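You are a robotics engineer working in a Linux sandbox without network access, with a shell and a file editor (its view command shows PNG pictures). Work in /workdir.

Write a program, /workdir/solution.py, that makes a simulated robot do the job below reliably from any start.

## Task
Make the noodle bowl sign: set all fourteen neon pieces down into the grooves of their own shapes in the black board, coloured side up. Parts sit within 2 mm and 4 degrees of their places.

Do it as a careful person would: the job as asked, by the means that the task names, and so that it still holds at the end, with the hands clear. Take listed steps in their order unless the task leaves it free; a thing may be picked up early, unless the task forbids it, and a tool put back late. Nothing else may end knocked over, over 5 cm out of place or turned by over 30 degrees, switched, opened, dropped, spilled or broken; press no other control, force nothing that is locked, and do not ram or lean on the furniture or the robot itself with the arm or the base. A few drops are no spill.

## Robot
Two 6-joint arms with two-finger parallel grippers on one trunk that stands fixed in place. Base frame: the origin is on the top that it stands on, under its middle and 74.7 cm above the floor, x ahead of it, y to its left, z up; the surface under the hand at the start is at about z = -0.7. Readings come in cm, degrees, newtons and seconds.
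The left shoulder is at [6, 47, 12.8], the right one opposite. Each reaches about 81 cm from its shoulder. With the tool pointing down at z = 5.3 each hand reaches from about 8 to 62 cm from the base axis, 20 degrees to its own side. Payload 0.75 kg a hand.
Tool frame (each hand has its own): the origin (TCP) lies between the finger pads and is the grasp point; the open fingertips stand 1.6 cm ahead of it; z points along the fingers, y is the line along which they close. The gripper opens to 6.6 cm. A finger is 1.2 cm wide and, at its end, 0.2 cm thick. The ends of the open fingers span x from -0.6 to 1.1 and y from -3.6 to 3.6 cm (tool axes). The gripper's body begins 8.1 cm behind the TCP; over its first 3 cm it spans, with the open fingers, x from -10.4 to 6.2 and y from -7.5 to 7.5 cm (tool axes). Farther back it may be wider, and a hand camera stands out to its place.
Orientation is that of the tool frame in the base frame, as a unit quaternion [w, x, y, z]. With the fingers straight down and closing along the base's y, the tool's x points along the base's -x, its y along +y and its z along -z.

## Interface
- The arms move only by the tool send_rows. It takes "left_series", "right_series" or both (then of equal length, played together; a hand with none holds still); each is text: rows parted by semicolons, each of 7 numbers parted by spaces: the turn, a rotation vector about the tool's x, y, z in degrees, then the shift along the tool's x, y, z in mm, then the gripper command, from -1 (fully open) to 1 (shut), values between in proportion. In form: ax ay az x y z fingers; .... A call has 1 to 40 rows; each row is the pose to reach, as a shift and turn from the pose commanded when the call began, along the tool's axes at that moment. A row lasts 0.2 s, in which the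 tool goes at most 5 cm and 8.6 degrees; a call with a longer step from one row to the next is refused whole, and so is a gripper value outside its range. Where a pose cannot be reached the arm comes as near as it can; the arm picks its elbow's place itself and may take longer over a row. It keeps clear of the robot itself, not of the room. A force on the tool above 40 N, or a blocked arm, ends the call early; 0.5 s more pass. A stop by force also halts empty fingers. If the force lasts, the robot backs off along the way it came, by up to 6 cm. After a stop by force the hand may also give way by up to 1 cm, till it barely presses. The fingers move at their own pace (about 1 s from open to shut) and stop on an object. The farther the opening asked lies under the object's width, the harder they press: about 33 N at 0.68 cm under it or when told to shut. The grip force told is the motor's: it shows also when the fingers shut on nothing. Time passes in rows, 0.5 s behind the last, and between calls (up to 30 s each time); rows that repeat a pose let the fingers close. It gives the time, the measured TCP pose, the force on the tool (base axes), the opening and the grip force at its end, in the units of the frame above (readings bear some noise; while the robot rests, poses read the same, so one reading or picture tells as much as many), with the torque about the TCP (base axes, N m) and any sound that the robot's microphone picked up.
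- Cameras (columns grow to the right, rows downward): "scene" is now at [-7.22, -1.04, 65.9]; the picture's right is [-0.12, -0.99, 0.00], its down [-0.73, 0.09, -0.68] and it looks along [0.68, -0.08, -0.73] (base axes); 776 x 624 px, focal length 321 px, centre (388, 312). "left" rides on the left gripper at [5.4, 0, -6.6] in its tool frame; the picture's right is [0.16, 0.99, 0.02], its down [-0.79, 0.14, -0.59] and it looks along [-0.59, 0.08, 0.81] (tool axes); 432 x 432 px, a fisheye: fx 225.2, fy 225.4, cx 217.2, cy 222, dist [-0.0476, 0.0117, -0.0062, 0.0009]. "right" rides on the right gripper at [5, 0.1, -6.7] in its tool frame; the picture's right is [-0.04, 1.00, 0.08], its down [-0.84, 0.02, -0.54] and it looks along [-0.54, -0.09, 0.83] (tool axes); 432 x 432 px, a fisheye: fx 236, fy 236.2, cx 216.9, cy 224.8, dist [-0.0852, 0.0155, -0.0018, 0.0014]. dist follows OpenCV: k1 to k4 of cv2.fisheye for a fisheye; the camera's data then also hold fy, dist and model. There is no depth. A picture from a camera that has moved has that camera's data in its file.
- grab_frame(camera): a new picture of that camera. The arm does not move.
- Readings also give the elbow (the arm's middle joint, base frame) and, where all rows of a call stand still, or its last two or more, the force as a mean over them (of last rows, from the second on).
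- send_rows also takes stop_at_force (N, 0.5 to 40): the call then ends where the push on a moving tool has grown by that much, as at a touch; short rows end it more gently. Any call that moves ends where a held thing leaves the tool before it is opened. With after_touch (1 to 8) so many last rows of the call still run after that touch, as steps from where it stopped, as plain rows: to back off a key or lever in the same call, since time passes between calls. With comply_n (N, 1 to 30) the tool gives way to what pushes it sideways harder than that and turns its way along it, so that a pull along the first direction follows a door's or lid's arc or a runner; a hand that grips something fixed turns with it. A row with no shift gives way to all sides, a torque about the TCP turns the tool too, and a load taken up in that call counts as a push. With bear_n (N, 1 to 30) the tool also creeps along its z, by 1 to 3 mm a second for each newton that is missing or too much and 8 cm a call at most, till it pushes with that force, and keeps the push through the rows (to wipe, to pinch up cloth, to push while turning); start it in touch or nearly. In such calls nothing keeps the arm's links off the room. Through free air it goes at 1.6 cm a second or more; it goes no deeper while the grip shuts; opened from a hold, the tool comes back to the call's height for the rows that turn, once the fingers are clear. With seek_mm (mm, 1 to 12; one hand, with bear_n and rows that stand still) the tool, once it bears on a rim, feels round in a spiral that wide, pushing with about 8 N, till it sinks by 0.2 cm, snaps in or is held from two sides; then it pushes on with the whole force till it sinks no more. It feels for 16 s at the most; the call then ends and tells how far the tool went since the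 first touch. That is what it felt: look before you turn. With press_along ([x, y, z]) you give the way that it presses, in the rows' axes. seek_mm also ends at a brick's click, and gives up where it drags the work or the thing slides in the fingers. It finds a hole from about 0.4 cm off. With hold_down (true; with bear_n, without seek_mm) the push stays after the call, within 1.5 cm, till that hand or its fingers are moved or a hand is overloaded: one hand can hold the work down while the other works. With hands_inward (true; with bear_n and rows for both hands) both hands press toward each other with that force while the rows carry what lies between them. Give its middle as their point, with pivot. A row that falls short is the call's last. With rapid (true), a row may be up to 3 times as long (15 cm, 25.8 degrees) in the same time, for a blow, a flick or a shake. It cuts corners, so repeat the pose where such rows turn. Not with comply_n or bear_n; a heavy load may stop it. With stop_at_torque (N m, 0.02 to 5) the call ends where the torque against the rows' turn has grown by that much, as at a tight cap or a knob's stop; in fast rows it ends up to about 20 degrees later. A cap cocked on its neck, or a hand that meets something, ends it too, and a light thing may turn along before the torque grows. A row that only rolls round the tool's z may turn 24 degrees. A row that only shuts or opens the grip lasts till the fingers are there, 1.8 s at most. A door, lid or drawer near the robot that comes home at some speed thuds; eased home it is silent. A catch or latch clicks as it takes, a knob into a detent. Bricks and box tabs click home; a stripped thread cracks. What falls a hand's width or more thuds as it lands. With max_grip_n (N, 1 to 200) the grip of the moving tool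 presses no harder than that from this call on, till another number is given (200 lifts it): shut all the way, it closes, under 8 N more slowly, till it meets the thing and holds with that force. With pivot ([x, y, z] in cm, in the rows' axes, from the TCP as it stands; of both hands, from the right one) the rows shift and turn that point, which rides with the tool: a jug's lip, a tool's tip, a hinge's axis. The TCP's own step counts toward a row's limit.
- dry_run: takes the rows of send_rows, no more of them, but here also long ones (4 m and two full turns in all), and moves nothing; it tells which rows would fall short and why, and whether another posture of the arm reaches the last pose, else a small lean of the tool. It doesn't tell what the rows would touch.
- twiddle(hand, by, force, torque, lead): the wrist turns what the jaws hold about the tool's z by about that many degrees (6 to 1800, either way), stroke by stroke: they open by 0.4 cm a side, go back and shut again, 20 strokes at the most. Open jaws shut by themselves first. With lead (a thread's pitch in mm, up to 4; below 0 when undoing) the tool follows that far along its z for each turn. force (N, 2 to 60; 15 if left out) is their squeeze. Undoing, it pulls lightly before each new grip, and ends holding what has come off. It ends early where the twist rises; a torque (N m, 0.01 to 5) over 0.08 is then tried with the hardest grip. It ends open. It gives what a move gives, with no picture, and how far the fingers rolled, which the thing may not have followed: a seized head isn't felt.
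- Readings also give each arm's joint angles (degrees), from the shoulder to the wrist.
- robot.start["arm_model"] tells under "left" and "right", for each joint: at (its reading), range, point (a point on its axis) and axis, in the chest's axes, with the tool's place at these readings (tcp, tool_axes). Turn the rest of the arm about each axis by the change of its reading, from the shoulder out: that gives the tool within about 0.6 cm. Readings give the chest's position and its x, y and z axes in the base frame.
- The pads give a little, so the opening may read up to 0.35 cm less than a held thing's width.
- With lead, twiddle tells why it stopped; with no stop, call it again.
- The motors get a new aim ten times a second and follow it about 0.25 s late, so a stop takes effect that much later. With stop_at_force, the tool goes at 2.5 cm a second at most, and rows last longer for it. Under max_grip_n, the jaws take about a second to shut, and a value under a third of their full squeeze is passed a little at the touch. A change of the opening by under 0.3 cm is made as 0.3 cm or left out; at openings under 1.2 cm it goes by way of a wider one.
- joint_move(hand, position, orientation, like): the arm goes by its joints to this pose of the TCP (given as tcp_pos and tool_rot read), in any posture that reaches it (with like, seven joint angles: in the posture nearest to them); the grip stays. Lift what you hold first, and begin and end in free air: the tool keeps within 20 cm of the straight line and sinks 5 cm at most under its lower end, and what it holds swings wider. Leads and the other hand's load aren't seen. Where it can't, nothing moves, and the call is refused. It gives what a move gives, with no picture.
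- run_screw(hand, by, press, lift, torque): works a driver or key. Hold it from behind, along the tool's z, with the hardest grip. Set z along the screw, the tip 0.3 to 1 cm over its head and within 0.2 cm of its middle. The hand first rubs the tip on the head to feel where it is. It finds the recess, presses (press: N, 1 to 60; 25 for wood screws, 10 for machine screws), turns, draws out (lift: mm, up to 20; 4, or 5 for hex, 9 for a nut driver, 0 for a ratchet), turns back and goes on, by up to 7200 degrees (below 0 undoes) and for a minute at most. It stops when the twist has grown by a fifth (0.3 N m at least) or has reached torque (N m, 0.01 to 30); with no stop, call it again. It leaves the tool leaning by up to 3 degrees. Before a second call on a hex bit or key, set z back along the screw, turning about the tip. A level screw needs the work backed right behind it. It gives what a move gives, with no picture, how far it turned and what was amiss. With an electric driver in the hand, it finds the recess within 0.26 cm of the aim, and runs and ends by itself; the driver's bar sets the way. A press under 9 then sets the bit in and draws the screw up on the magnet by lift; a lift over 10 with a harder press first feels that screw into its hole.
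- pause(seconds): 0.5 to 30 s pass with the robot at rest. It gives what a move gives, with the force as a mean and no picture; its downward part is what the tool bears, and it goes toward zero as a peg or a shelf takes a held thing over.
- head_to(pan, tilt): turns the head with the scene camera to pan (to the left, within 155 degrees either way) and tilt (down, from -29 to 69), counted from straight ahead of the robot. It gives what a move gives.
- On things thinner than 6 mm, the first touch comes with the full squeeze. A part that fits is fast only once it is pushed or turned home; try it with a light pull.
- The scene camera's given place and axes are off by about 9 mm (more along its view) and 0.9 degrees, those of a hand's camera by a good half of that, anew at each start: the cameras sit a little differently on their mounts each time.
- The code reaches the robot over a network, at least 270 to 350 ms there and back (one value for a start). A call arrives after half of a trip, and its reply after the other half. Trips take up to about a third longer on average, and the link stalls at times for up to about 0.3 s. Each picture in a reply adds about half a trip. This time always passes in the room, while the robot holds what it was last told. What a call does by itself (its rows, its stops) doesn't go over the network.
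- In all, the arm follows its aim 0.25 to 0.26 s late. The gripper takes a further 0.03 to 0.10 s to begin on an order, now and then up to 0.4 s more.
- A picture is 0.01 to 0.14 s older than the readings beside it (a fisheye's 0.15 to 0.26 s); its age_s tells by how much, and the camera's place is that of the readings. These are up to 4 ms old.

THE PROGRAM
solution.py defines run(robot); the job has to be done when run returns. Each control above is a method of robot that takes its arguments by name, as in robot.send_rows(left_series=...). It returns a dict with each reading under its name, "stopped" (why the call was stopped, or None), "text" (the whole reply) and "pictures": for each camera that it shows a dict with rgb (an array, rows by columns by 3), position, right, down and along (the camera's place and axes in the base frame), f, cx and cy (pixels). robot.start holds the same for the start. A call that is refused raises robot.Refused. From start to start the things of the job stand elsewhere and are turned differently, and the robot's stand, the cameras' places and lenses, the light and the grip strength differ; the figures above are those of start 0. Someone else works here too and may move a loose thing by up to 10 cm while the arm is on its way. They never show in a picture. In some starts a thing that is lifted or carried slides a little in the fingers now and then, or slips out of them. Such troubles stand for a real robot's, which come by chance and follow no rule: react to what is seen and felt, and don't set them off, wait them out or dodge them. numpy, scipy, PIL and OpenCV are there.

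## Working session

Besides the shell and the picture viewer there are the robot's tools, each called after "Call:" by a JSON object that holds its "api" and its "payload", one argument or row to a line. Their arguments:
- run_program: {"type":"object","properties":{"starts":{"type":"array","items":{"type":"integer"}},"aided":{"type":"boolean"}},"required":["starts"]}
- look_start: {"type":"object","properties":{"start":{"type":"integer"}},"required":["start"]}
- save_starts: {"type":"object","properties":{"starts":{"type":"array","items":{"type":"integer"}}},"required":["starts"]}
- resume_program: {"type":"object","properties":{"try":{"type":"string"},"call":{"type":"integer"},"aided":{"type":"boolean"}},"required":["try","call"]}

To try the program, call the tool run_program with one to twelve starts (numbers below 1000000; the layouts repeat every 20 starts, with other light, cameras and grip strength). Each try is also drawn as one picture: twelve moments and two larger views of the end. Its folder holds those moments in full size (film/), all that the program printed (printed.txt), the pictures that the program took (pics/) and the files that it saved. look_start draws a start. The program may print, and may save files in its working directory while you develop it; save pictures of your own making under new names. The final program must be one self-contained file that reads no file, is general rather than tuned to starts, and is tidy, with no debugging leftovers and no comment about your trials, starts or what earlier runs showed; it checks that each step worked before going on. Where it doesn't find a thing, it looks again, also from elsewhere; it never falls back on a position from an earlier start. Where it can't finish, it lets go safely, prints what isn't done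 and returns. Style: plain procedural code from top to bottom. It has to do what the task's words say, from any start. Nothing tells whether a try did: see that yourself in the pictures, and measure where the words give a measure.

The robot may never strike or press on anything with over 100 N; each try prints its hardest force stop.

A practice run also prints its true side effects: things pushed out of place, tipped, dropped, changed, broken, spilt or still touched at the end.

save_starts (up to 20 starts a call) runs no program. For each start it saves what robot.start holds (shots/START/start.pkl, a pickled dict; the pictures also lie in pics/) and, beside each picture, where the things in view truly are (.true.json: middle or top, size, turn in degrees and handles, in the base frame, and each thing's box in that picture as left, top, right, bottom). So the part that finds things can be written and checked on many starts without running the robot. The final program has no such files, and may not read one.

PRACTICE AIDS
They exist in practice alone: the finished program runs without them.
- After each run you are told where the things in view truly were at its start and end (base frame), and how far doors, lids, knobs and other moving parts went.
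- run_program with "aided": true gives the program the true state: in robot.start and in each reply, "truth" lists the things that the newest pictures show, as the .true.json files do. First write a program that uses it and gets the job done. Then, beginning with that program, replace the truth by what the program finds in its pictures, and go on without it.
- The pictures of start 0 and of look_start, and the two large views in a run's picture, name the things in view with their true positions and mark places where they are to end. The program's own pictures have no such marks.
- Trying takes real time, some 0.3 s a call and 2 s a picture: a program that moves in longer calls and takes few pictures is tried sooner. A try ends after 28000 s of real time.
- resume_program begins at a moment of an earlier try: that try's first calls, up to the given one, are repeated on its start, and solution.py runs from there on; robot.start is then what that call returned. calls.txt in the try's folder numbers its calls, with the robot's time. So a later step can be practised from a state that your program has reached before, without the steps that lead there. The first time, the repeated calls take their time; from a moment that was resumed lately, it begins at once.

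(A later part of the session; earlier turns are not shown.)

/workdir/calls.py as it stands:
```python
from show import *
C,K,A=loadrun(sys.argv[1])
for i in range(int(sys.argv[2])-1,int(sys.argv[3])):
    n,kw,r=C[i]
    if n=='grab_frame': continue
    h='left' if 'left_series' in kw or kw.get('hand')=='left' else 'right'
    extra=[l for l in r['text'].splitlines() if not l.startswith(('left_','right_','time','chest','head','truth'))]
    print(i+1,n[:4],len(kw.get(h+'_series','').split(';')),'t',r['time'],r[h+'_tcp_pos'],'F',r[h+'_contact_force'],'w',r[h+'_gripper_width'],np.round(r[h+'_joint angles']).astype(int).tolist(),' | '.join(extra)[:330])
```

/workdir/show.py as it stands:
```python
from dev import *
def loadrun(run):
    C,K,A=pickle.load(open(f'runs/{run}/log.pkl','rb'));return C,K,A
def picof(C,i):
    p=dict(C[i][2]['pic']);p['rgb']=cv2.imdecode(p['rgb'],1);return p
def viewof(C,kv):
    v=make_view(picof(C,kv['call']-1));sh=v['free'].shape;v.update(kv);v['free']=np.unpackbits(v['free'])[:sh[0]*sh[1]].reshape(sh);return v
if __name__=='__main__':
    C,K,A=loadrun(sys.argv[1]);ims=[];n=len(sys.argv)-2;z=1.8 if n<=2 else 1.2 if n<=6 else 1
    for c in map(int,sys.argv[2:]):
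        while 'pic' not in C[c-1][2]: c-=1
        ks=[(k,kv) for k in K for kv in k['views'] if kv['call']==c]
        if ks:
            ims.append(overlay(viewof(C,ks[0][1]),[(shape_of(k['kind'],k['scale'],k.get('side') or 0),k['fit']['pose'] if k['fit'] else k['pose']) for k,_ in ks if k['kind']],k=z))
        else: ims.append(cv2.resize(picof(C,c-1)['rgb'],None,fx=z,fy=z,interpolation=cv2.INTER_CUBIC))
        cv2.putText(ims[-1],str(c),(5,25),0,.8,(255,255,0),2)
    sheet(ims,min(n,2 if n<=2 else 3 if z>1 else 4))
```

```bash
cd /workdir && grep -hE "=====|close|shut|stood|RIGHTED|found|NOT|LOST" runs/013*/notes.txt runs/014*/notes.txt | cut -c1-130; python3 - <<'E'
from show import *
for r in ('013_start24','014_start5'):
    C,K,A=loadrun(r);n=[int(l.split()[0]) for l in open(f'runs/{r}/notes.txt') if 'stood' in l][0]
    for i in range(n-6,n+3):
        d=C[i][2]
        if 'left_contact_force' in d: print(i+1,d['left_tcp_pos'],d['left_contact_force'],d['left_gripper_width'])
E
```

```text
4 found steam wave 1 0.91 [-27.2  -0.3  -0.9] 2
8 ===== steam wave left FALLEN None 1.4 tilt 0 -22 lean 0 [-27.3  -0.3  -0.9]
10 close True 101 0.94 1.0 1.0 [ 0.1 -0.8  0.6  0.0  0.2  0.1]
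18 shut 2.01 [-1.2  2.6  2.3 -0.3 -0.3  0.5]
21 stood 2.01 [-1.2 -2.0 -0.4 -0.2 -0.3  0.2]
28 found steam wave 0 1.0 [-42.5  -3.9  -0.6] 1
28 RIGHTED
32 ===== steam wave left  9 0.6 tilt 0 0 lean 0 [-42.5  -3.9  -0.6]
34 close True 57 0.97 1.0 1.0 [ 0.1  0.2  0.4  0.0 -0.0 -0.1]
41 shut 1.13 [ 1.6  0.2  1.0 -0.1  0.2  0.1]
4 found foot bar 1 0.98 [-38.8  -5.0  -0.8] 0
8 ===== foot bar left FALLEN None 0.5 tilt 0 -22 lean 0 [-38.8  -5.0  -0.8]
10 close True 94 0.98 1.0 1.0 [ 0.1 -0.8  0.6  0.0  0.1  0.1]
19 shut 2.02 [ 0.7  2.3 -0.1 -0.4 -0.3 -0.0]
26 stood 1.87 [-35.8  -3.8 -35.2  26.0 -86.1 123.5]
33 NOT RIGHTED
37 ===== foot bar left FALLEN None 0.5 tilt 0 22 lean 0 [-38.5  -5.3  -0.8]
39 close True 93 0.97 1.0 1.0 [ 0.3 -0.4  0.7  0.0 -0.2 -0.1]
47 shut 2.02 [-0.2 -1.8 -0.2  0.6  0.3 -0.0]
51 stood 2.02 [-0.4 -1.4 -0.6 -0.1  0.3  0.1]
58 RIGHTED
62 ===== foot bar left  2 0.5 tilt 0 0 lean 0 [-40.7   0.4  -0.7]
64 close True 100 0.99 1.0 1.0 [ 0.3  0.2 -0.4  0.0  0.0  0.0]
70 shut 1.13 [ 0.5  0.1  0.7 -0.1  0.1  0.1]
16 [33.99, 21.45, 2.15] [-3.6, 2.3, 2.4] 3.46
17 [34.12, 21.5, 1.93] [-1.4, 2.5, 2.2] 3.46
18 [34.15, 21.49, 1.91] [0.5, 0.0, 2.8] 2.01
19 [29.91, 38.42, 5.96] [-2.5, 1.1, -0.5] 2.01
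20 [29.72, 38.31, 4.5] [-6.4, 5.2, 1.1] 2.01
21 [29.71, 38.26, 1.97] [-1.7, 2.6, 13.0] 2.01
22 [29.7, 38.27, 1.98] [1.0, -0.2, 1.5] 2.01
23 [29.61, 38.33, 2.19] [1.2, -0.6, 3.4] 2.54
24 [31.01, 37.3, 3.77] [-7.2, 3.4, 1.3] 2.61
21 [30.56, 48.49, 5.42] [2.6, -1.0, 0.8] 2.0
22 [31.06, 50.35, 4.27] [-3.5, -6.2, 4.6] 1.85
23 [30.94, 50.44, 4.04] [-2.6, -0.2, 4.8] 1.87
24 [27.61, 45.67, 4.81] [1.8, 0.2, -2.0] 1.87
25 [27.38, 45.73, 4.87] [-3.2, -0.4, -4.8] 1.87
26 [27.61, 45.69, 1.85] [0.2, -0.6, 16.4] 1.87
27 [27.57, 45.7, 1.88] [-2.0, 0.0, -1.1] 1.87
28 [27.57, 45.7, 1.88] [1.1, -0.4, 0.4] 3.47
29 [28.31, 46.19, 4.22] [-0.2, -1.5, -6.3] 3.47
```

View /workdir/runs/014_start5/film.png

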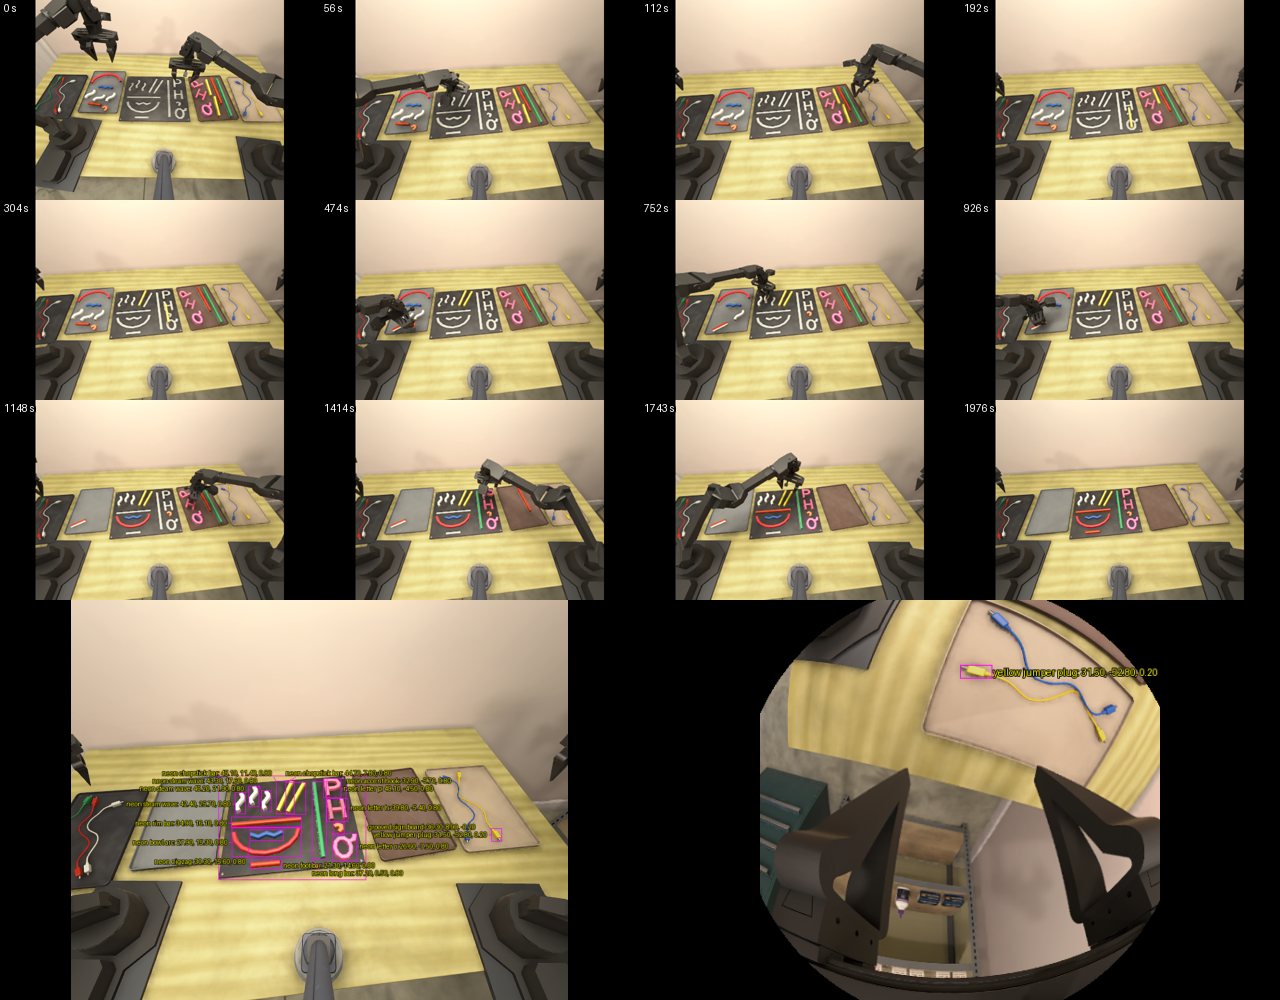

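```bash
cd /workdir && python3 calls.py 014_start5 18 26 | cut -c1-300; python3 calls.py 014_start5 47 52 | cut -c1-130; grep -h "STOP\|REFUS\|FAIL" runs/014*/notes.txt
```

```text
18 send 3 t 1785.5 [27.78, 45.97, 1.66] F [-0.2, 3.4, 17.4] w 3.37 [-6, 3, 0, 134, 10, 62, -70] left joints allow a turn about the tool's z of: [100.0, -240.0]
19 send 3 t 1787.1 [27.85, 45.93, 1.44] F [2.4, 1.0, 9.4] w 2.02 [-6, 4, 0, 134, 10, 61, -70] left joints allow a turn about the tool's z of: [100.0, -240.0]
20 send 40 t 1796.0 [30.31, 48.45, 5.38] F [7.3, -4.6, -1.9] w 2.0 [14, -13, 0, 144, -29, 48, -166] left joints allow a turn about the tool's z of: [0.0, -340.0]
21 send 2 t 1797.2 [30.56, 48.49, 5.42] F [2.6, -1.0, 0.8] w 2.0 [14, -14, 0, 144, -30, 47, -166] left joints allow a turn about the tool's z of: [10.0, -340.0]
22 send 20 t 1802.0 [31.06, 50.35, 4.27] F [-3.5, -6.2, 4.6] w 1.85 [-28, 18, 0, 119, 26, 85, -166] left joints allow a turn about the tool's z of: [0.0, -340.0]
23 send 16 t 1803.4 [30.94, 50.44, 4.04] F [-2.6, -0.2, 4.8] w 1.87 [-28, 18, 0, 119, 26, 85, -175] left hand out of reach, approached as far as the arm can: row 3 (row 3: joint 6 at its end (1 is at the shoulder); short by 0.4 cm and 6.0 degrees) | left joints allow a turn about the tool's z of: [0
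24 send 39 t 1812.1 [27.61, 45.67, 4.81] F [1.8, 0.2, -2.0] w 1.87 [-5, -2, 0, 132, 10, 69, -69] left joints allow a turn about the tool's z of: [100.0, -240.0]
25 join 1 t 1813.1 [27.38, 45.73, 4.87] F [-3.2, -0.4, -4.8] w 1.87 [-5, -2, 0, 132, 10, 69, -68] 
26 send 9 t 1815.7 [27.61, 45.69, 1.85] F [0.2, -0.6, 16.4] w 1.87 [-5, 3, 0, 134, 10, 63, -70] left joints allow a turn about the tool's z of: [100.0, -240.0]
47 send 3 t 1852.2 [26.02, 47.9, 1.45] F [1.6, 2.8, 8.8] w 2.02 [-10, 1, 0, 137, 8, 61, 106] left joints allow a turn about the to
48 send 40 t 1861.1 [32.92, 47.45, 5.34] F [7.9, -3.3, -2.6] w 2.02 [15, -8, 0, 138, -29, 49, 12] left joints allow a turn about t
49 send 2 t 1862.3 [33.07, 47.37, 5.25] F [4.0, -2.5, -1.9] w 2.02 [15, -8, 0, 139, -30, 48, 10] left joints allow a turn about th
50 send 15 t 1866.1 [33.34, 49.29, 3.94] F [-7.5, -4.7, 0.9] w 2.02 [-24, 20, 0, 115, 28, 85, -62] left joints allow a turn about 
51 send 10 t 1869.0 [33.4, 49.3, 1.34] F [-0.7, 0.7, 12.2] w 2.02 [-25, 24, 0, 115, 28, 82, -64] left joints allow a turn about th
52 send 2 t 1870.2 [33.4, 49.3, 1.36] F [6.5, 2.9, 0.1] w 2.02 [-25, 24, 0, 115, 28, 82, -64] left joints allow a turn about the t
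23 STOPPED short  row 3 (row 3: joint 6 at its end (1 is at the shoulder); short by 0.4 cm and 6.0 degrees)
23 PUT FAILED, back
```

```bash
cd /workdir && ls && wc -l src/*.py && cat mk.sh && cat src/a_geometry.py src/d_arm.py
```

```text
__pycache__
an1.py
an2.py
an3.py
an4.py
an5.py
an6.py
an_col.py
an_j.py
an_keep.py
an_map.py
an_prof.py
an_slide.py
avg.py
ba.pkl
ba.py
calls.py
dev.py
devtail.py
drops.py
ed.py
ends.py
ev.py
exp_head.py
lib0.py
lint.py
mk.sh
mkpairs.py
mkresume.py
mkset.py
moved.py
pairs
pics
poses.pkl
runs
sets
shots
show.py
solution.py
src
src_v1
src_v2
src_v3
start0
t_board.py
t_cal.py
t_col.py
t_conf.py
t_end.py
t_find.py
t_held.py
t_lie.py
t_lie2.py
t_lie3.py
t_pair.py
t_pair2.py
t_pair3.py
t_pc.py
t_plan.py
t_refind.py
t_search.py
t_var.py
t_wave.py
t_white.py
v
views0.pkl
x_drop.py
x_map.py
x_resume.py
  266 src/a_geometry.py
  218 src/b_vision.py
  159 src/c_pieces.py
  302 src/d_arm.py
  175 src/e_plan.py
  258 src/f_look.py
  239 src/g_job.py
 1617 total
#!/bin/bash
cd /workdir
if [ "$1" = final ]; then cat src/*.py | grep -v '#dev$' > solution.py; else cat src/*.py devtail.py $1 > solution.py; fi
python3 -m py_compile solution.py && wc -l solution.py
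"""Set the fourteen neon pieces of the noodle bowl sign into their grooves.

Lengths are in cm and angles in radians. Unless told otherwise, poses are 4x4 matrices in the board's frame:
its origin is the middle of the board's top and z points up. The grooves serve as the pattern on which the
arms and cameras are calibrated, so that every later reading and picture can be given in that frame.
"""
from itertools import product

import cv2
import numpy as np
from scipy.optimize import least_squares
from scipy.spatial import cKDTree
from scipy.spatial.transform import Rotation

DEG = np.pi / 180
inv = np.linalg.inv
norm = np.linalg.norm

# ---------------------------------------------------------------- the sign's design, at scale 1

BOARD_HALF = np.array([19.0, 16.0])
BOARD_THICKNESS = 1.2
GROOVE_DEPTH = 0.6
GROOVE_PLAY = 0.06
HALF_WIDTH = 0.6
PIECE_HEIGHT = 1.92
CORE_HEIGHT = 1.35
TRAY_FLOOR = 0.4
# The coloured part of a piece's cross-section, as (across, up); a pale strip lies below it.
PROFILE = np.array([(0.6, 0.52), (0.6, 1.41), (0.53, 1.63), (0.3, 1.85), (0.0, 1.92),
                    (-0.3, 1.85), (-0.53, 1.63), (-0.6, 1.41), (-0.6, 0.52)])


def oval(a, b, degrees, middle=(0, 0)):
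    return [(middle[0] + a * np.cos(d * DEG), middle[1] + b * np.sin(d * DEG)) for d in degrees]


def bar(length):
    return [[(-length / 2, 0), (length / 2, 0)]]


# kind: (colour, whether a half turn leaves it the same, centre lines)
KINDS = {
    "bowl arc": ("red", False, [oval(9.2, 7.5, np.linspace(184, 356, 9), (0, 5))]),
    "rim bar": ("red", True, bar(20)),
    "foot bar": ("red", True, bar(7.5)),
    "long bar": ("green", True, bar(27)),
    "chopstick": ("yellow", True, bar(12.5)),
    "zigzag": ("blue", False, [[(-4.4, 0.5), (-2.2, -0.5), (0, 0.5), (2.2, -0.5), (4.4, 0.5)]]),
    "steam wave": ("white", True, [[(0, -3.4), (-0.693, -2.267), (-0.693, -1.133),
                                    (0.693, 1.133), (0.693, 2.267), (0, 3.4)]]),
    "letter P": ("pink", False, [[(-1.5, -4.3), (-1.5, 2.9)],
                                 [(-1.5, 2.3)] + oval(1.7, 1.7, (90, 45, 0, -45, -90), (1, 0.6)) + [(-1.5, -1.1)]]),
    "letter H": ("pink", True, [[(-2, -3.6), (-2, 3.6)], [(2, -3.6), (2, 3.6)], [(-2, 0), (2, 0)]]),
    "letter O": ("pink", False, [oval(2.2, 2.9, range(0, 361, 36)), [(1.9, 1.6), (3.4, 2.1), (3.8, 3.6)]]),
    "accent hook": ("orange", False, [[(-1.4, 0.4), (-0.3, 1.0), (0.7, 0.4), (0.6, -0.6), (-0.3, -1.5)]]),
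}
# Narrow pieces can fall on their side: (turn in degrees that lays that side along x, height of the middle then).
SIDES = {"rim bar": (0, 0.6), "foot bar": (0, 0.6), "long bar": (0, 0.6), "chopstick": (0, 0.6),
         "zigzag": (0, 1.16), "steam wave": (101, 1.09)}
# (kind, x, y, turn in degrees) of each groove
GROOVES = [
    ("bowl arc", -7, -8.1, 0), ("rim bar", -7, -0.6, 0), ("foot bar", -7, -13.8, 0), ("long bar", 8, 0, 90),
    ("chopstick", -1.6, 8.6, 68), ("chopstick", 1.8, 7.8, 63), ("zigzag", -7, -5, 0),
    ("steam wave", -15.5, 7.5, 0), ("steam wave", -11.5, 9.8, 0), ("steam wave", -7.5, 7.5, 0),
    ("letter P", 13.5, 11.5, 0), ("letter H", 13.9, 1.8, 0), ("letter O", 13.7, -11.2, 0),
    ("accent hook", 13.6, -4.8, 0),
]

# ---------------------------------------------------------------- poses


def pose(rotation=None, position=(0, 0, 0)):
    result = np.eye(4)
    if rotation is not None:
        result[:3, :3] = rotation
    result[:3, 3] = position
    return result


def spin(axis, angle):
    """Rotation matrices about the x (0), y (1) or z (2) axis, for one angle or an array of them."""
    angle = np.asarray(angle, float)
    i, j = (axis + 1) % 3, (axis + 2) % 3
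    result = np.zeros(angle.shape + (3, 3))
    result[..., axis, axis] = 1
    result[..., i, i] = result[..., j, j] = np.cos(angle)
    result[..., j, i] = np.sin(angle)
    result[..., i, j] = -np.sin(angle)
    return result


def flat(x, y, z, yaw=0.0):
    return pose(spin(2, yaw), (x, y, z))


def yaw_of(where):
    return np.arctan2(where[1, 0], where[0, 0])


def lean_of(where):
    return np.arccos(np.clip(where[2, 2], -1, 1))


def raised(where, height):
    return flat(0, 0, height) @ where


def swung(where, pivot, turn):
    """A pose turned about a point by a rotation vector."""
    return from_six([*pivot, *turn]) @ inv(pose(position=pivot)) @ where


def from_six(six):
    return pose(Rotation.from_rotvec(six[3:]).as_matrix(), six[:3])


def to_six(where):
    return np.concatenate([where[..., :3, 3], Rotation.from_matrix(where[..., :3, :3]).as_rotvec()], -1)


def apply(where, points):
    return np.asarray(points, float) @ where[:3, :3].T + where[:3, 3]


def nearest_turn(angle, near):
    """The angle, changed by whole turns so as to lie within half a turn of another."""
    return (angle - near + np.pi) % (2 * np.pi) - np.pi + near


def unit(vectors):
    return vectors / (norm(vectors, axis=-1, keepdims=True) + 1e-12)


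def at_height(points, z):
    points = np.asarray(points, float)
    return np.concatenate([points[..., :2], np.broadcast_to(z, points.shape[:-1])[..., None]], -1)

# ---------------------------------------------------------------- models of the pieces and the board


def mitre(line):
    """A centre line's nodes, its segments' directions, the sideways offset per unit width at each node,
    and whether it is a closed ring."""
    nodes = at_height(line, 0)
    closed = norm(nodes[0] - nodes[-1]) < 1e-6
    along = unit(np.diff(nodes, axis=0))
    left = np.cross([0, 0, 1], along)
    before = np.vstack([left[-1 if closed else 0], left])
    after = np.vstack([left, left[0 if closed else -1]])
    return nodes, along, (before + after) / (1 + (before * after).sum(1))[:, None], closed


def spread(a, b, step, margin=0.0):
    """Points about a step apart between a and b, keeping a margin from both."""
    length = norm(b - a)
    margin = min(margin, length / 2)
    count = max(1, round((length - 2 * margin) / step))
    return a + np.outer(margin + (np.arange(count) + 0.5) / count * (length - 2 * margin), (b - a) / length)


def split_blocks(rings):
    """Short convex blocks that fill the space between successive cross-sections."""
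    blocks = []
    for a, b in zip(rings, rings[1:]):
        cuts = np.linspace(a, b, 2 + int(norm(b[0] - a[0]) / 1.5))
        blocks += [np.vstack(pair) for pair in zip(cuts, cuts[1:])]
    return blocks


def sample_tube(line, profile):
    """Samples of a profile swept along a centre line: edges (point, direction, both faces' normals), blocks,
    spine and the outline of the sole."""
    edges, spine, sole = [], [], []
    slope, count = np.roll(profile, -1, axis=0) - profile, len(profile)
    nodes, along, offset, closed = mitre(line)
    rings = at_height(nodes[:, None] + offset[:, None] * profile[None, :, :1], profile[:, 1])
    faces = unit(at_height(np.cross([0, 0, 1], along)[:, None] * slope[None, :, 1:], -slope[:, 0]))
    bands = [faces[-1] if closed else np.tile(-along[0], (count, 1)), *faces, np.tile(along[-1], (count, 1))]
    for k in range(count):
        for i in range(len(along)):
            edges += [(point, along[i], faces[i, k - 1], faces[i, k])
                      for point in spread(rings[i, k], rings[i + 1, k], 0.22, 0.04)]
        for i in range(len(nodes) - closed):
            a, b = rings[i, k], rings[i, (k + 1) % count]
            edges += [(point, unit(b - a), bands[i][k], bands[i + 1][k]) for point in spread(a, b, 0.14, 0.03)]
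    for i in range(len(along)):
        spine += list(spread(nodes[i], nodes[i + 1], 0.25))
        corners = at_height([rings[i, 0], rings[i + 1, 0], rings[i + 1, -1], rings[i, -1]], 0)
        for a, b in zip(corners, np.roll(corners, -1, axis=0)):
            sole += [a, *spread(a, b, 0.3)]
    return edges, split_blocks(rings), spine, sole


def build_shape(kind, scale, side=0):
    """The model of a piece that stands upright, or lies on its right (1) or left (-1) side."""
    colour, half_turn, lines = KINDS[kind]
    profile, posture = PROFILE * scale, np.eye(4)
    if colour == "white":
        profile[[0, -1], 1] = 0
    elif side:
        # The strip hides the underside of the coloured part.
        profile[[0, -1], 1] = GROOVE_DEPTH * scale
        profile = profile[:-2] if side > 0 else profile[2:]
    if side:
        turn, height = SIDES[kind]
        posture = pose(spin(0, side * np.pi / 2) @ spin(2, turn * DEG), (0, side * CORE_HEIGHT * scale, height * scale))
    tubes = [sample_tube(np.multiply(line, scale), profile) for line in lines]
    edges, blocks, spine, sole = (np.concatenate(part) for part in zip(*tubes))
    edges = np.hstack([apply(posture, edges[:, :1]), edges[:, 1:] @ posture[:3, :3].T])
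    core = apply(posture, at_height(spine, CORE_HEIGHT * scale))
    if side:
        sole = at_height(apply(posture, np.vstack([sole, at_height(sole, PIECE_HEIGHT * scale)])), 0)
    # Lower edges lie in shade and count for less; on a white piece in its groove they do not show at all.
    upper = edges[:, 0, 2] > core[cKDTree(core).query(edges[:, 0])[1], 2] - 0.15
    trust = np.where(upper, 1, 0 if colour == "white" and not side else 0.4)
    return {"kind": kind, "colour": colour, "scale": scale, "side": side,
            "half_turn": half_turn and not side, "straight": bool(side) or sum(map(len, lines)) == 2,
            "edges": edges[trust > 0], "trust": trust[trust > 0], "blocks": apply(posture, blocks),
            "core": core, "spine": at_height(core, 0), "sole": sole,
            "strip": core + np.multiply((0, side * (CORE_HEIGHT - 0.22), HALF_WIDTH), scale),
            "radius": norm(sole, axis=1).max(), "span": np.ptp(core, axis=0)[:2]}


def within(quads, points):
    """Which points lie in any of these anticlockwise quadrilaterals."""
    result = np.zeros(len(points), bool)
    for quad in quads:
        side = np.roll(quad, -1, axis=0) - quad
        to = points[:, None, :2] - quad[:, :2]
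        result |= (side[:, 0] * to[..., 1] - side[:, 1] * to[..., 0] >= -1e-9).all(1)
    return result


def build_board(scale):
    """Samples (point, direction) of the grooves' walls and the board's rim, each with its dark side to the right."""
    quads, edges, owners = [], [], []
    for index, (kind, x, y, turn) in enumerate(GROOVES):
        for line in KINDS[kind][2]:
            nodes, along, offset, closed = mitre(apply(flat(x, y, 0, turn * DEG), at_height(line, 0)))
            if not closed:
                nodes[0] -= GROOVE_PLAY * along[0]
                nodes[-1] += GROOVE_PLAY * along[-1]
            left, right = (nodes + side * (HALF_WIDTH + GROOVE_PLAY) * offset for side in (1, -1))
            for i in range(len(along)):
                quads.append([right[i], right[i + 1], left[i + 1], left[i]])
                for a, b in zip(quads[-1], np.roll(quads[-1], -1, axis=0)):
                    edges += [(point, unit(b - a)) for point in spread(a, b, 0.3, 0.1)]
        owners += [index] * (len(edges) - len(owners))
    corners = at_height(BOARD_HALF * [(-1, 1), (1, 1), (1, -1), (-1, -1)], 0)
    for a, b in zip(corners, np.roll(corners, -1, axis=0)):
        edges += [(point, unit(b - a)) for point in spread(a, b, 0.8, 0.5)]
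    owners += [-1] * (len(edges) - len(owners))
    quads, edges = np.array(quads), np.array(edges)
    beyond = edges[:, 0] + 0.05 * np.cross(edges[:, 1], [0, 0, 1])
    real = ~within(quads, beyond + 0.12 * edges[:, 1]) & ~within(quads, beyond - 0.12 * edges[:, 1])
    blocks = [block for quad in quads for block in split_blocks([quad[[0, 3]], quad[[1, 2]]])]
    return {"scale": scale, "quads": quads * scale, "blocks": np.array(blocks) * scale,
            "points": edges[real, 0] * scale, "along": edges[real, 1], "owner": np.array(owners)[real]}


def seat_of(index, scale):
    """The pose of a piece that lies in this groove."""
    _, x, y, turn = GROOVES[index]
    return flat(x * scale, y * scale, -GROOVE_DEPTH * scale, turn * DEG)

# ---------------------------------------------------------------- the arms' geometry

UPPER_ARM = np.array([5.96, 0, 30.0])
FOREARM = 30.0
HAND_LENGTH = 19.97
ELBOW_SET = np.arctan2(UPPER_ARM[0], UPPER_ARM[2])
JOINT_LOW = np.array([-120, -85, 25, -120, 15, -166]) * DEG
JOINT_HIGH = np.array([120, 66, 170, 120, 118, 166]) * DEG
WIDE_OPEN = 6.6
# How far each joint gives per N cm.
GIVE = 1 / np.array([10000, 30000, 38000, 3000, 14000, 3000])
# Expected errors of an arm's model: its base, its joints' zeros, its camera's mount, the droop of its wrist.
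MODEL_SIGMA = np.array([2.0] * 3 + [3 * DEG] * 3 + [2 * DEG] * 3 + [6 * DEG] * 3
                       + [0.5] * 3 + [1 * DEG] * 3 + [0.4 * DEG])


def shoulder_of(side):
    return np.array([6, -47 * side, 12.8])


def forward(side, joints):
    """Tool poses in the base frame for joint angles; side is -1 for the left arm and 1 for the right."""
    waist, lift, elbow, roll, bend, twist = np.moveaxis(joints, -1, 0)
    upper = spin(2, side * waist) @ spin(1, lift)
    fore = upper @ spin(1, elbow)
    result = np.tile(np.eye(4), waist.shape + (1, 1))
    result[..., :3, :3] = fore @ spin(2, side * roll) @ spin(1, bend) @ spin(2, side * twist)
    wrist = shoulder_of(side) + upper @ UPPER_ARM + FOREARM * fore[..., 2]
    result[..., :3, 3] = wrist + HAND_LENGTH * result[..., :3, 2]
    return result


def backward(side, tool):
    """Joint angles for tool poses in the base frame; beyond its reach the arm is stretched out."""
    wrist = tool[..., :3, 3] - HAND_LENGTH * tool[..., :3, 2] - shoulder_of(side)
    upper = norm(UPPER_ARM)
    crook = np.arccos(np.clip(((wrist ** 2).sum(-1) - upper ** 2 - FOREARM ** 2) / (2 * upper * FOREARM), -1, 1))
    waist = np.arctan2(wrist[..., 1], wrist[..., 0])
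    slant = (np.arctan2(norm(wrist[..., :2], axis=-1), wrist[..., 2])
             - np.arctan2(FOREARM * np.sin(crook), upper + FOREARM * np.cos(crook)))
    hand = np.swapaxes(spin(2, waist) @ spin(1, slant + crook), -1, -2) @ tool[..., :3, :3]
    return np.stack([side * waist, slant - ELBOW_SET, crook + ELBOW_SET,
                     side * np.arctan2(hand[..., 1, 2], hand[..., 0, 2]), np.arccos(np.clip(hand[..., 2, 2], -1, 1)),
                     side * np.arctan2(hand[..., 2, 1], -hand[..., 2, 0])], -1)


def tool_at(arm, joints):
    """Where the tool truly is at these joint readings."""
    true = joints + arm["model"][6:12]
    true[..., 4] += arm["model"][18] * np.sin(joints[..., [1, 2, 4]].sum(-1))
    return arm["base"] @ from_six(arm["model"][:6]) @ forward(arm["side"], true)


def joints_for(arm, tool, twist=0.0):
    """The joint readings at which the tool truly has this pose, with the wrist near the given twist."""
    joints = backward(arm["side"], inv(arm["base"] @ from_six(arm["model"][:6])) @ tool) - arm["model"][6:12]
    joints[..., 4] -= arm["model"][18] * np.sin(joints[..., [1, 2, 4]].sum(-1))
    joints[..., 5] = nearest_turn(joints[..., 5], twist)
    return joints


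def tool_of(arm):
    return tool_at(arm, arm["joints"])


def mount_of(arm):
    return from_six(arm["model"][12:18]) @ arm["mount"]


def room_of(joints):
    """How much nearer the gripper could come to the arm's own base; it gets nearer if it leans away from it."""
    tool = forward(1, joints)
    outward = tool[..., :2, 3] - shoulder_of(1)[:2]
    lean = (tool[..., :2, 2] * unit(outward)).sum(-1)
    return norm(outward, axis=-1) - 18.8 - np.maximum(7 * lean, 18 * lean)


def slack_of(joints):
    """How far the arm is from the nearest of its limits, as an angle."""
    return np.minimum(np.minimum(joints - JOINT_LOW, JOINT_HIGH - joints).min(-1), 8 * DEG * room_of(joints))


def lags_at(joints):
    """How far each joint droops from its command under the arm's weight, and how far friction lets it trail."""
    upper, fore, hand = np.sin([joints[1] + ELBOW_SET, joints[1] + joints[2], joints[1] + joints[2] + joints[4]])
    droop = [0, 0.79 * upper + 0.75 * fore + 0.22 * hand, 0.55 * fore + 0.16 * hand, 0, 0.4 * hand, 0]
    return np.array(droop) * DEG, np.array([0.22, 0.49 + 0.42 * max(upper, 0), 0.45, 0.18, 0.12, 0.4]) * DEG


def pointing_down(position, yaw, tilt=0.0):
    """A tool pose whose camera side faces the given way; a positive tilt raises the camera."""
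    return pose(spin(2, yaw) @ spin(0, np.pi) @ spin(1, tilt), position)


def finger_blocks(width):
    """The fingers as they show in pictures: convex blocks in the tool's frame."""
    sections = [(1.5, -0.15, 0.9, 0.2), (-3.0, -0.75, 2.1, 1.4), (-4.2, -1.2, 2.4, 3.3), (-8.0, -1.5, 2.6, 3.3)]
    rings = [[(x, width / 2 + y, z) for x in (back, front) for y in (0, thick)] for z, back, front, thick in sections]
    blocks = np.array([a + b for a, b in zip(rings, rings[1:])])
    return np.vstack([blocks, blocks * [1, -1, 1]])

# ---------------------------------------------------------------- moving


def told_tool(reply, hand):
    w, x, y, z = reply[hand + "_tool_rot"]
    return pose(Rotation.from_quat([x, y, z, w]).as_matrix(), reply[hand + "_tcp_pos"])


def take_readings(arm, reply):
    arm["joints"] = backward(arm["side"], told_tool(reply, arm["hand"]))
    arm["width"] = reply[arm["hand"] + "_gripper_width"]


def make_arm(robot, hand):
    tool = told_tool(robot.start, hand)
    arm = {"robot": robot, "hand": hand, "side": 1 if hand == "right" else -1, "base": np.eye(4),
           "model": np.zeros(len(MODEL_SIGMA)), "mount": inv(tool) @ make_view(robot.start["pictures"][hand])["told"],
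           "command": tool, "adrift": True, "lead": np.zeros(6), "opening": WIDE_OPEN, "parked": False,
           "sightings": [], "white": None}
    take_readings(arm, robot.start)
    return arm


def restate_command(arm):
    """Rows count from the commanded pose. After a stop that is only roughly known, so it is set anew in free air."""
    if arm["adrift"]:
        x, y, z, w = Rotation.from_matrix(arm["command"][:3, :3]).as_quat().tolist()
        try:
            take_readings(arm, arm["robot"].joint_move(
                hand=arm["hand"], position=arm["command"][:3, 3].tolist(), orientation=[w, x, y, z],
                like=np.insert(arm["joints"] / DEG, 2, 0).tolist()))
        except arm["robot"].Refused:
            return
        arm["adrift"] = False


def between(start, end, step, swing=5 * DEG):
    """Poses from start (left out) to end, at most a step and a swing apart."""
    turn = to_six(inv(start) @ end)[3:]
    count = 1 + int(max(norm(end[:3, 3] - start[:3, 3]) / step, norm(turn) / swing))
    return [pose(start[:3, :3] @ Rotation.from_rotvec(turn * share).as_matrix(),
                 start[:3, 3] + share * (end[:3, 3] - start[:3, 3])) for share in np.arange(1, count + 1) / count]


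def send(arm, commands, openings=None):
    """Play these joint commands, as a rule one a row. Tells whether they ran to their end."""
    openings = np.broadcast_to(arm["opening"] if openings is None else openings, len(commands))
    rows = []
    for goal, opening in zip(forward(arm["side"], np.array(commands)), openings):
        rows += [(step, opening) for step in between(rows[-1][0] if rows else arm["command"], goal, 4.5, 8 * DEG)]
    for first in range(0, len(rows), 40):
        series = []
        for step, opening in rows[first:first + 40]:
            six = to_six(inv(arm["command"]) @ step)
            values = (*six[3:] / DEG, *six[:3] * 10, max(1 - 2 * opening / WIDE_OPEN, -1))
            series.append(" ".join(f"{value:.3f}" for value in values))
        try:
            reply = arm["robot"].send_rows(**{arm["hand"] + "_series": ";".join(series)})
        except arm["robot"].Refused:
            return False
        take_readings(arm, reply)
        arm["command"], arm["opening"] = step, opening
        if reply["stopped"] or "out of reach" in reply["text"]:
            arm["command"] = forward(arm["side"], arm["joints"] - lags_at(arm["joints"])[0])
            arm["adrift"], arm["lead"] = True, np.zeros(6)
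            return False
    return True


def set_fingers(arm, opening):
    return send(arm, [backward(arm["side"], arm["command"])] * 3, opening)


def drive(arm, series, openings=None, pushes=0.0):
    """Move the arm through these joint readings, leading each joint by its droop, by most of its friction
    and by what it gives under a downward push in N."""
    commands, before = [], arm["joints"]
    for joints, push in zip(series, np.broadcast_to(pushes, len(series))):
        levers = (forward(arm["side"], joints)[2, 3] - forward(arm["side"], joints + 1e-4 * np.eye(6))[:, 2, 3]) / 1e-4
        droop, friction = lags_at(joints)
        arm["lead"] = 0.8 * friction * np.clip((joints - before) / (0.03 * DEG), -1, 1)
        commands.append(joints - droop + arm["lead"] + push * levers * GIVE)
        before = joints
    return send(arm, commands, openings)


def follow(arm, path, pushes=0.0):
    """Move the tool through these true poses, all near its present one."""
    return drive(arm, joints_for(arm, np.array(path), arm["joints"][5]), pushes=pushes)


def go_straight(arm, target, step):
    return follow(arm, between(tool_of(arm), target, step))


def miss_of(arm, target, radius=5.0):
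    """How far points within a radius of the tool are from where the target would have them."""
    six = to_six(inv(target) @ tool_of(arm))
    return max(norm(six[:3]), radius * norm(six[3:]))


def settle(arm, target, tries):
    """Nudge the joints through their friction toward the target. Tells whether the tool has got there."""
    wanted = joints_for(arm, target, arm["joints"][5])
    droop, friction = lags_at(wanted)
    for _ in range(tries):
        if miss_of(arm, target) < 0.12:
            break
        error = wanted - arm["joints"]
        lead = np.where(error * arm["lead"] > 0, arm["lead"] + 0.8 * error, 0.8 * friction * np.sign(error))
        lead = np.clip(lead, -friction - 0.6 * DEG, friction + 0.6 * DEG)
        arm["lead"] = lead * (abs(error) * (50, 50, 35, 20, 20, 5) > 0.04)
        if not send(arm, [wanted - droop + arm["lead"]] * 2):
            return False
    return miss_of(arm, target) < 0.35


def toward_shoulder(arm, position):
    return unit(at_height(apply(arm["base"], shoulder_of(arm["side"])) - position, 0))


def reachable_joints(arm, target, twist=0.0):
    """Joint readings inside the arm's limits for the target, moved toward or away from the shoulder if need be."""
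    inward = 0.25 * toward_shoulder(arm, target[:3, 3])
    choices = np.tile(target, (200, 1, 1))
    choices[:, :3, 3] += np.outer(sorted(range(-80, 120), key=abs), inward)
    joints = joints_for(arm, choices, twist)
    return np.clip(joints[np.argmax((joints[:, 2] > JOINT_LOW[2]) & (room_of(joints) > 0))], JOINT_LOW, JOINT_HIGH)


def drive_clear(arm, series, openings=None):
    """Drive to an end in free air."""
    done = drive(arm, series, openings)
    if done:
        restate_command(arm)
    return done


def fly(arm, path):
    """Follow a path that ends in free air, as nearly as the arm can."""
    series = [arm["joints"]]
    for tool in path:
        series.append(reachable_joints(arm, tool, series[-1][5]))
    return drive_clear(arm, series[1:])


def joint_steps(arm, first, last, step):
    """Joint readings from first (left out) to last, between which the tool goes at most a step."""
    fine = tool_at(arm, np.linspace(first, last, 21))
    pace = 20 * to_six(inv(fine[:-1]) @ fine[1:])
    count = 2 + int(max(norm(pace[:, :3], axis=1).max() / step, norm(pace[:, 3:], axis=1).max() / (7 * DEG)))
    return list(np.linspace(first, last, count)[1:])


def travel(arm, target):
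    """Take the empty hand to a pose above the work, by a way that stays well over the pieces, and open it."""
    first, last = arm["joints"], reachable_joints(arm, target)
    height = min(10, 4 + 0.4 * miss_of(arm, tool_at(arm, last), 15))
    up, over = (reachable_joints(arm, raised(tool_at(arm, end), max(0, height - tool_at(arm, end)[2, 3])), end[5])
                for end in (first, last))
    rise = joint_steps(arm, first, up, 2)
    rest = joint_steps(arm, up, over, 3) + joint_steps(arm, over, last, 2) + [last]
    return drive_clear(arm, rise + rest, [arm["opening"]] * len(rise) + [WIDE_OPEN] * len(rest))

# ---------------------------------------------------------------- calibration


def hand_view(arm):
    """A new picture of this arm's camera, posed by the arm's model, with the fingers blanked out."""
    view = make_view(arm["robot"].grab_frame(camera=arm["hand"])["pictures"][arm["hand"]])
    arm["joints"] = backward(arm["side"], view["told"] @ inv(arm["mount"]))
    view.update(pose=tool_of(arm) @ mount_of(arm), joints=arm["joints"], white=arm["white"])
    return without(view, [(finger_blocks(arm["width"]), tool_of(arm))], 4 if len(arm["sightings"]) > 5 else 16)


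def note_sighting(arm, view, fit, scale):
    """Keep a camera pose that was measured on the board, at scale 1, with weights for how well it is known."""
    spread_of_fit = inv(fit["certainty"] + np.eye(6)) + np.diag(np.repeat([0.03, 0.1 * DEG], 3) ** 2)
    camera = pose(fit["camera"][:3, :3], fit["camera"][:3, 3] / scale)
    arm["sightings"].append((view["joints"], camera, np.linalg.cholesky(inv(spread_of_fit)).T))


def solve_models(arms, scale, scale_sigma):
    """Fit the arms' models to all their sightings. Returns the board's scale."""
    arms = [arm for arm in arms if arm["sightings"]]
    data = [[np.array(part) for part in zip(*arm["sightings"])] for arm in arms]

    def errors(unknowns):
        parts = []
        for arm, (joints, seen, weights), model in zip(arms, data, unknowns[1:].reshape(len(arms), -1)):
            arm["model"] = model * MODEL_SIGMA
            cameras = tool_at(arm, joints) @ mount_of(arm)
            shifts = cameras[:, :3, 3] - seen[:, :3, 3] * (scale + unknowns[0] * scale_sigma)
            turns = Rotation.from_matrix(cameras[:, :3, :3] @ seen[:, :3, :3].transpose(0, 2, 1)).as_rotvec()
            parts.append(3 * np.arcsinh(np.einsum("nij,nj->ni", weights, np.hstack([shifts, turns])).ravel() / 3))
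        return np.concatenate([unknowns, *parts])

    best = least_squares(errors, np.concatenate([[0], *(arm["model"] / MODEL_SIGMA for arm in arms)]), method="lm").x
    errors(best)
    return scale + best[0] * scale_sigma
```

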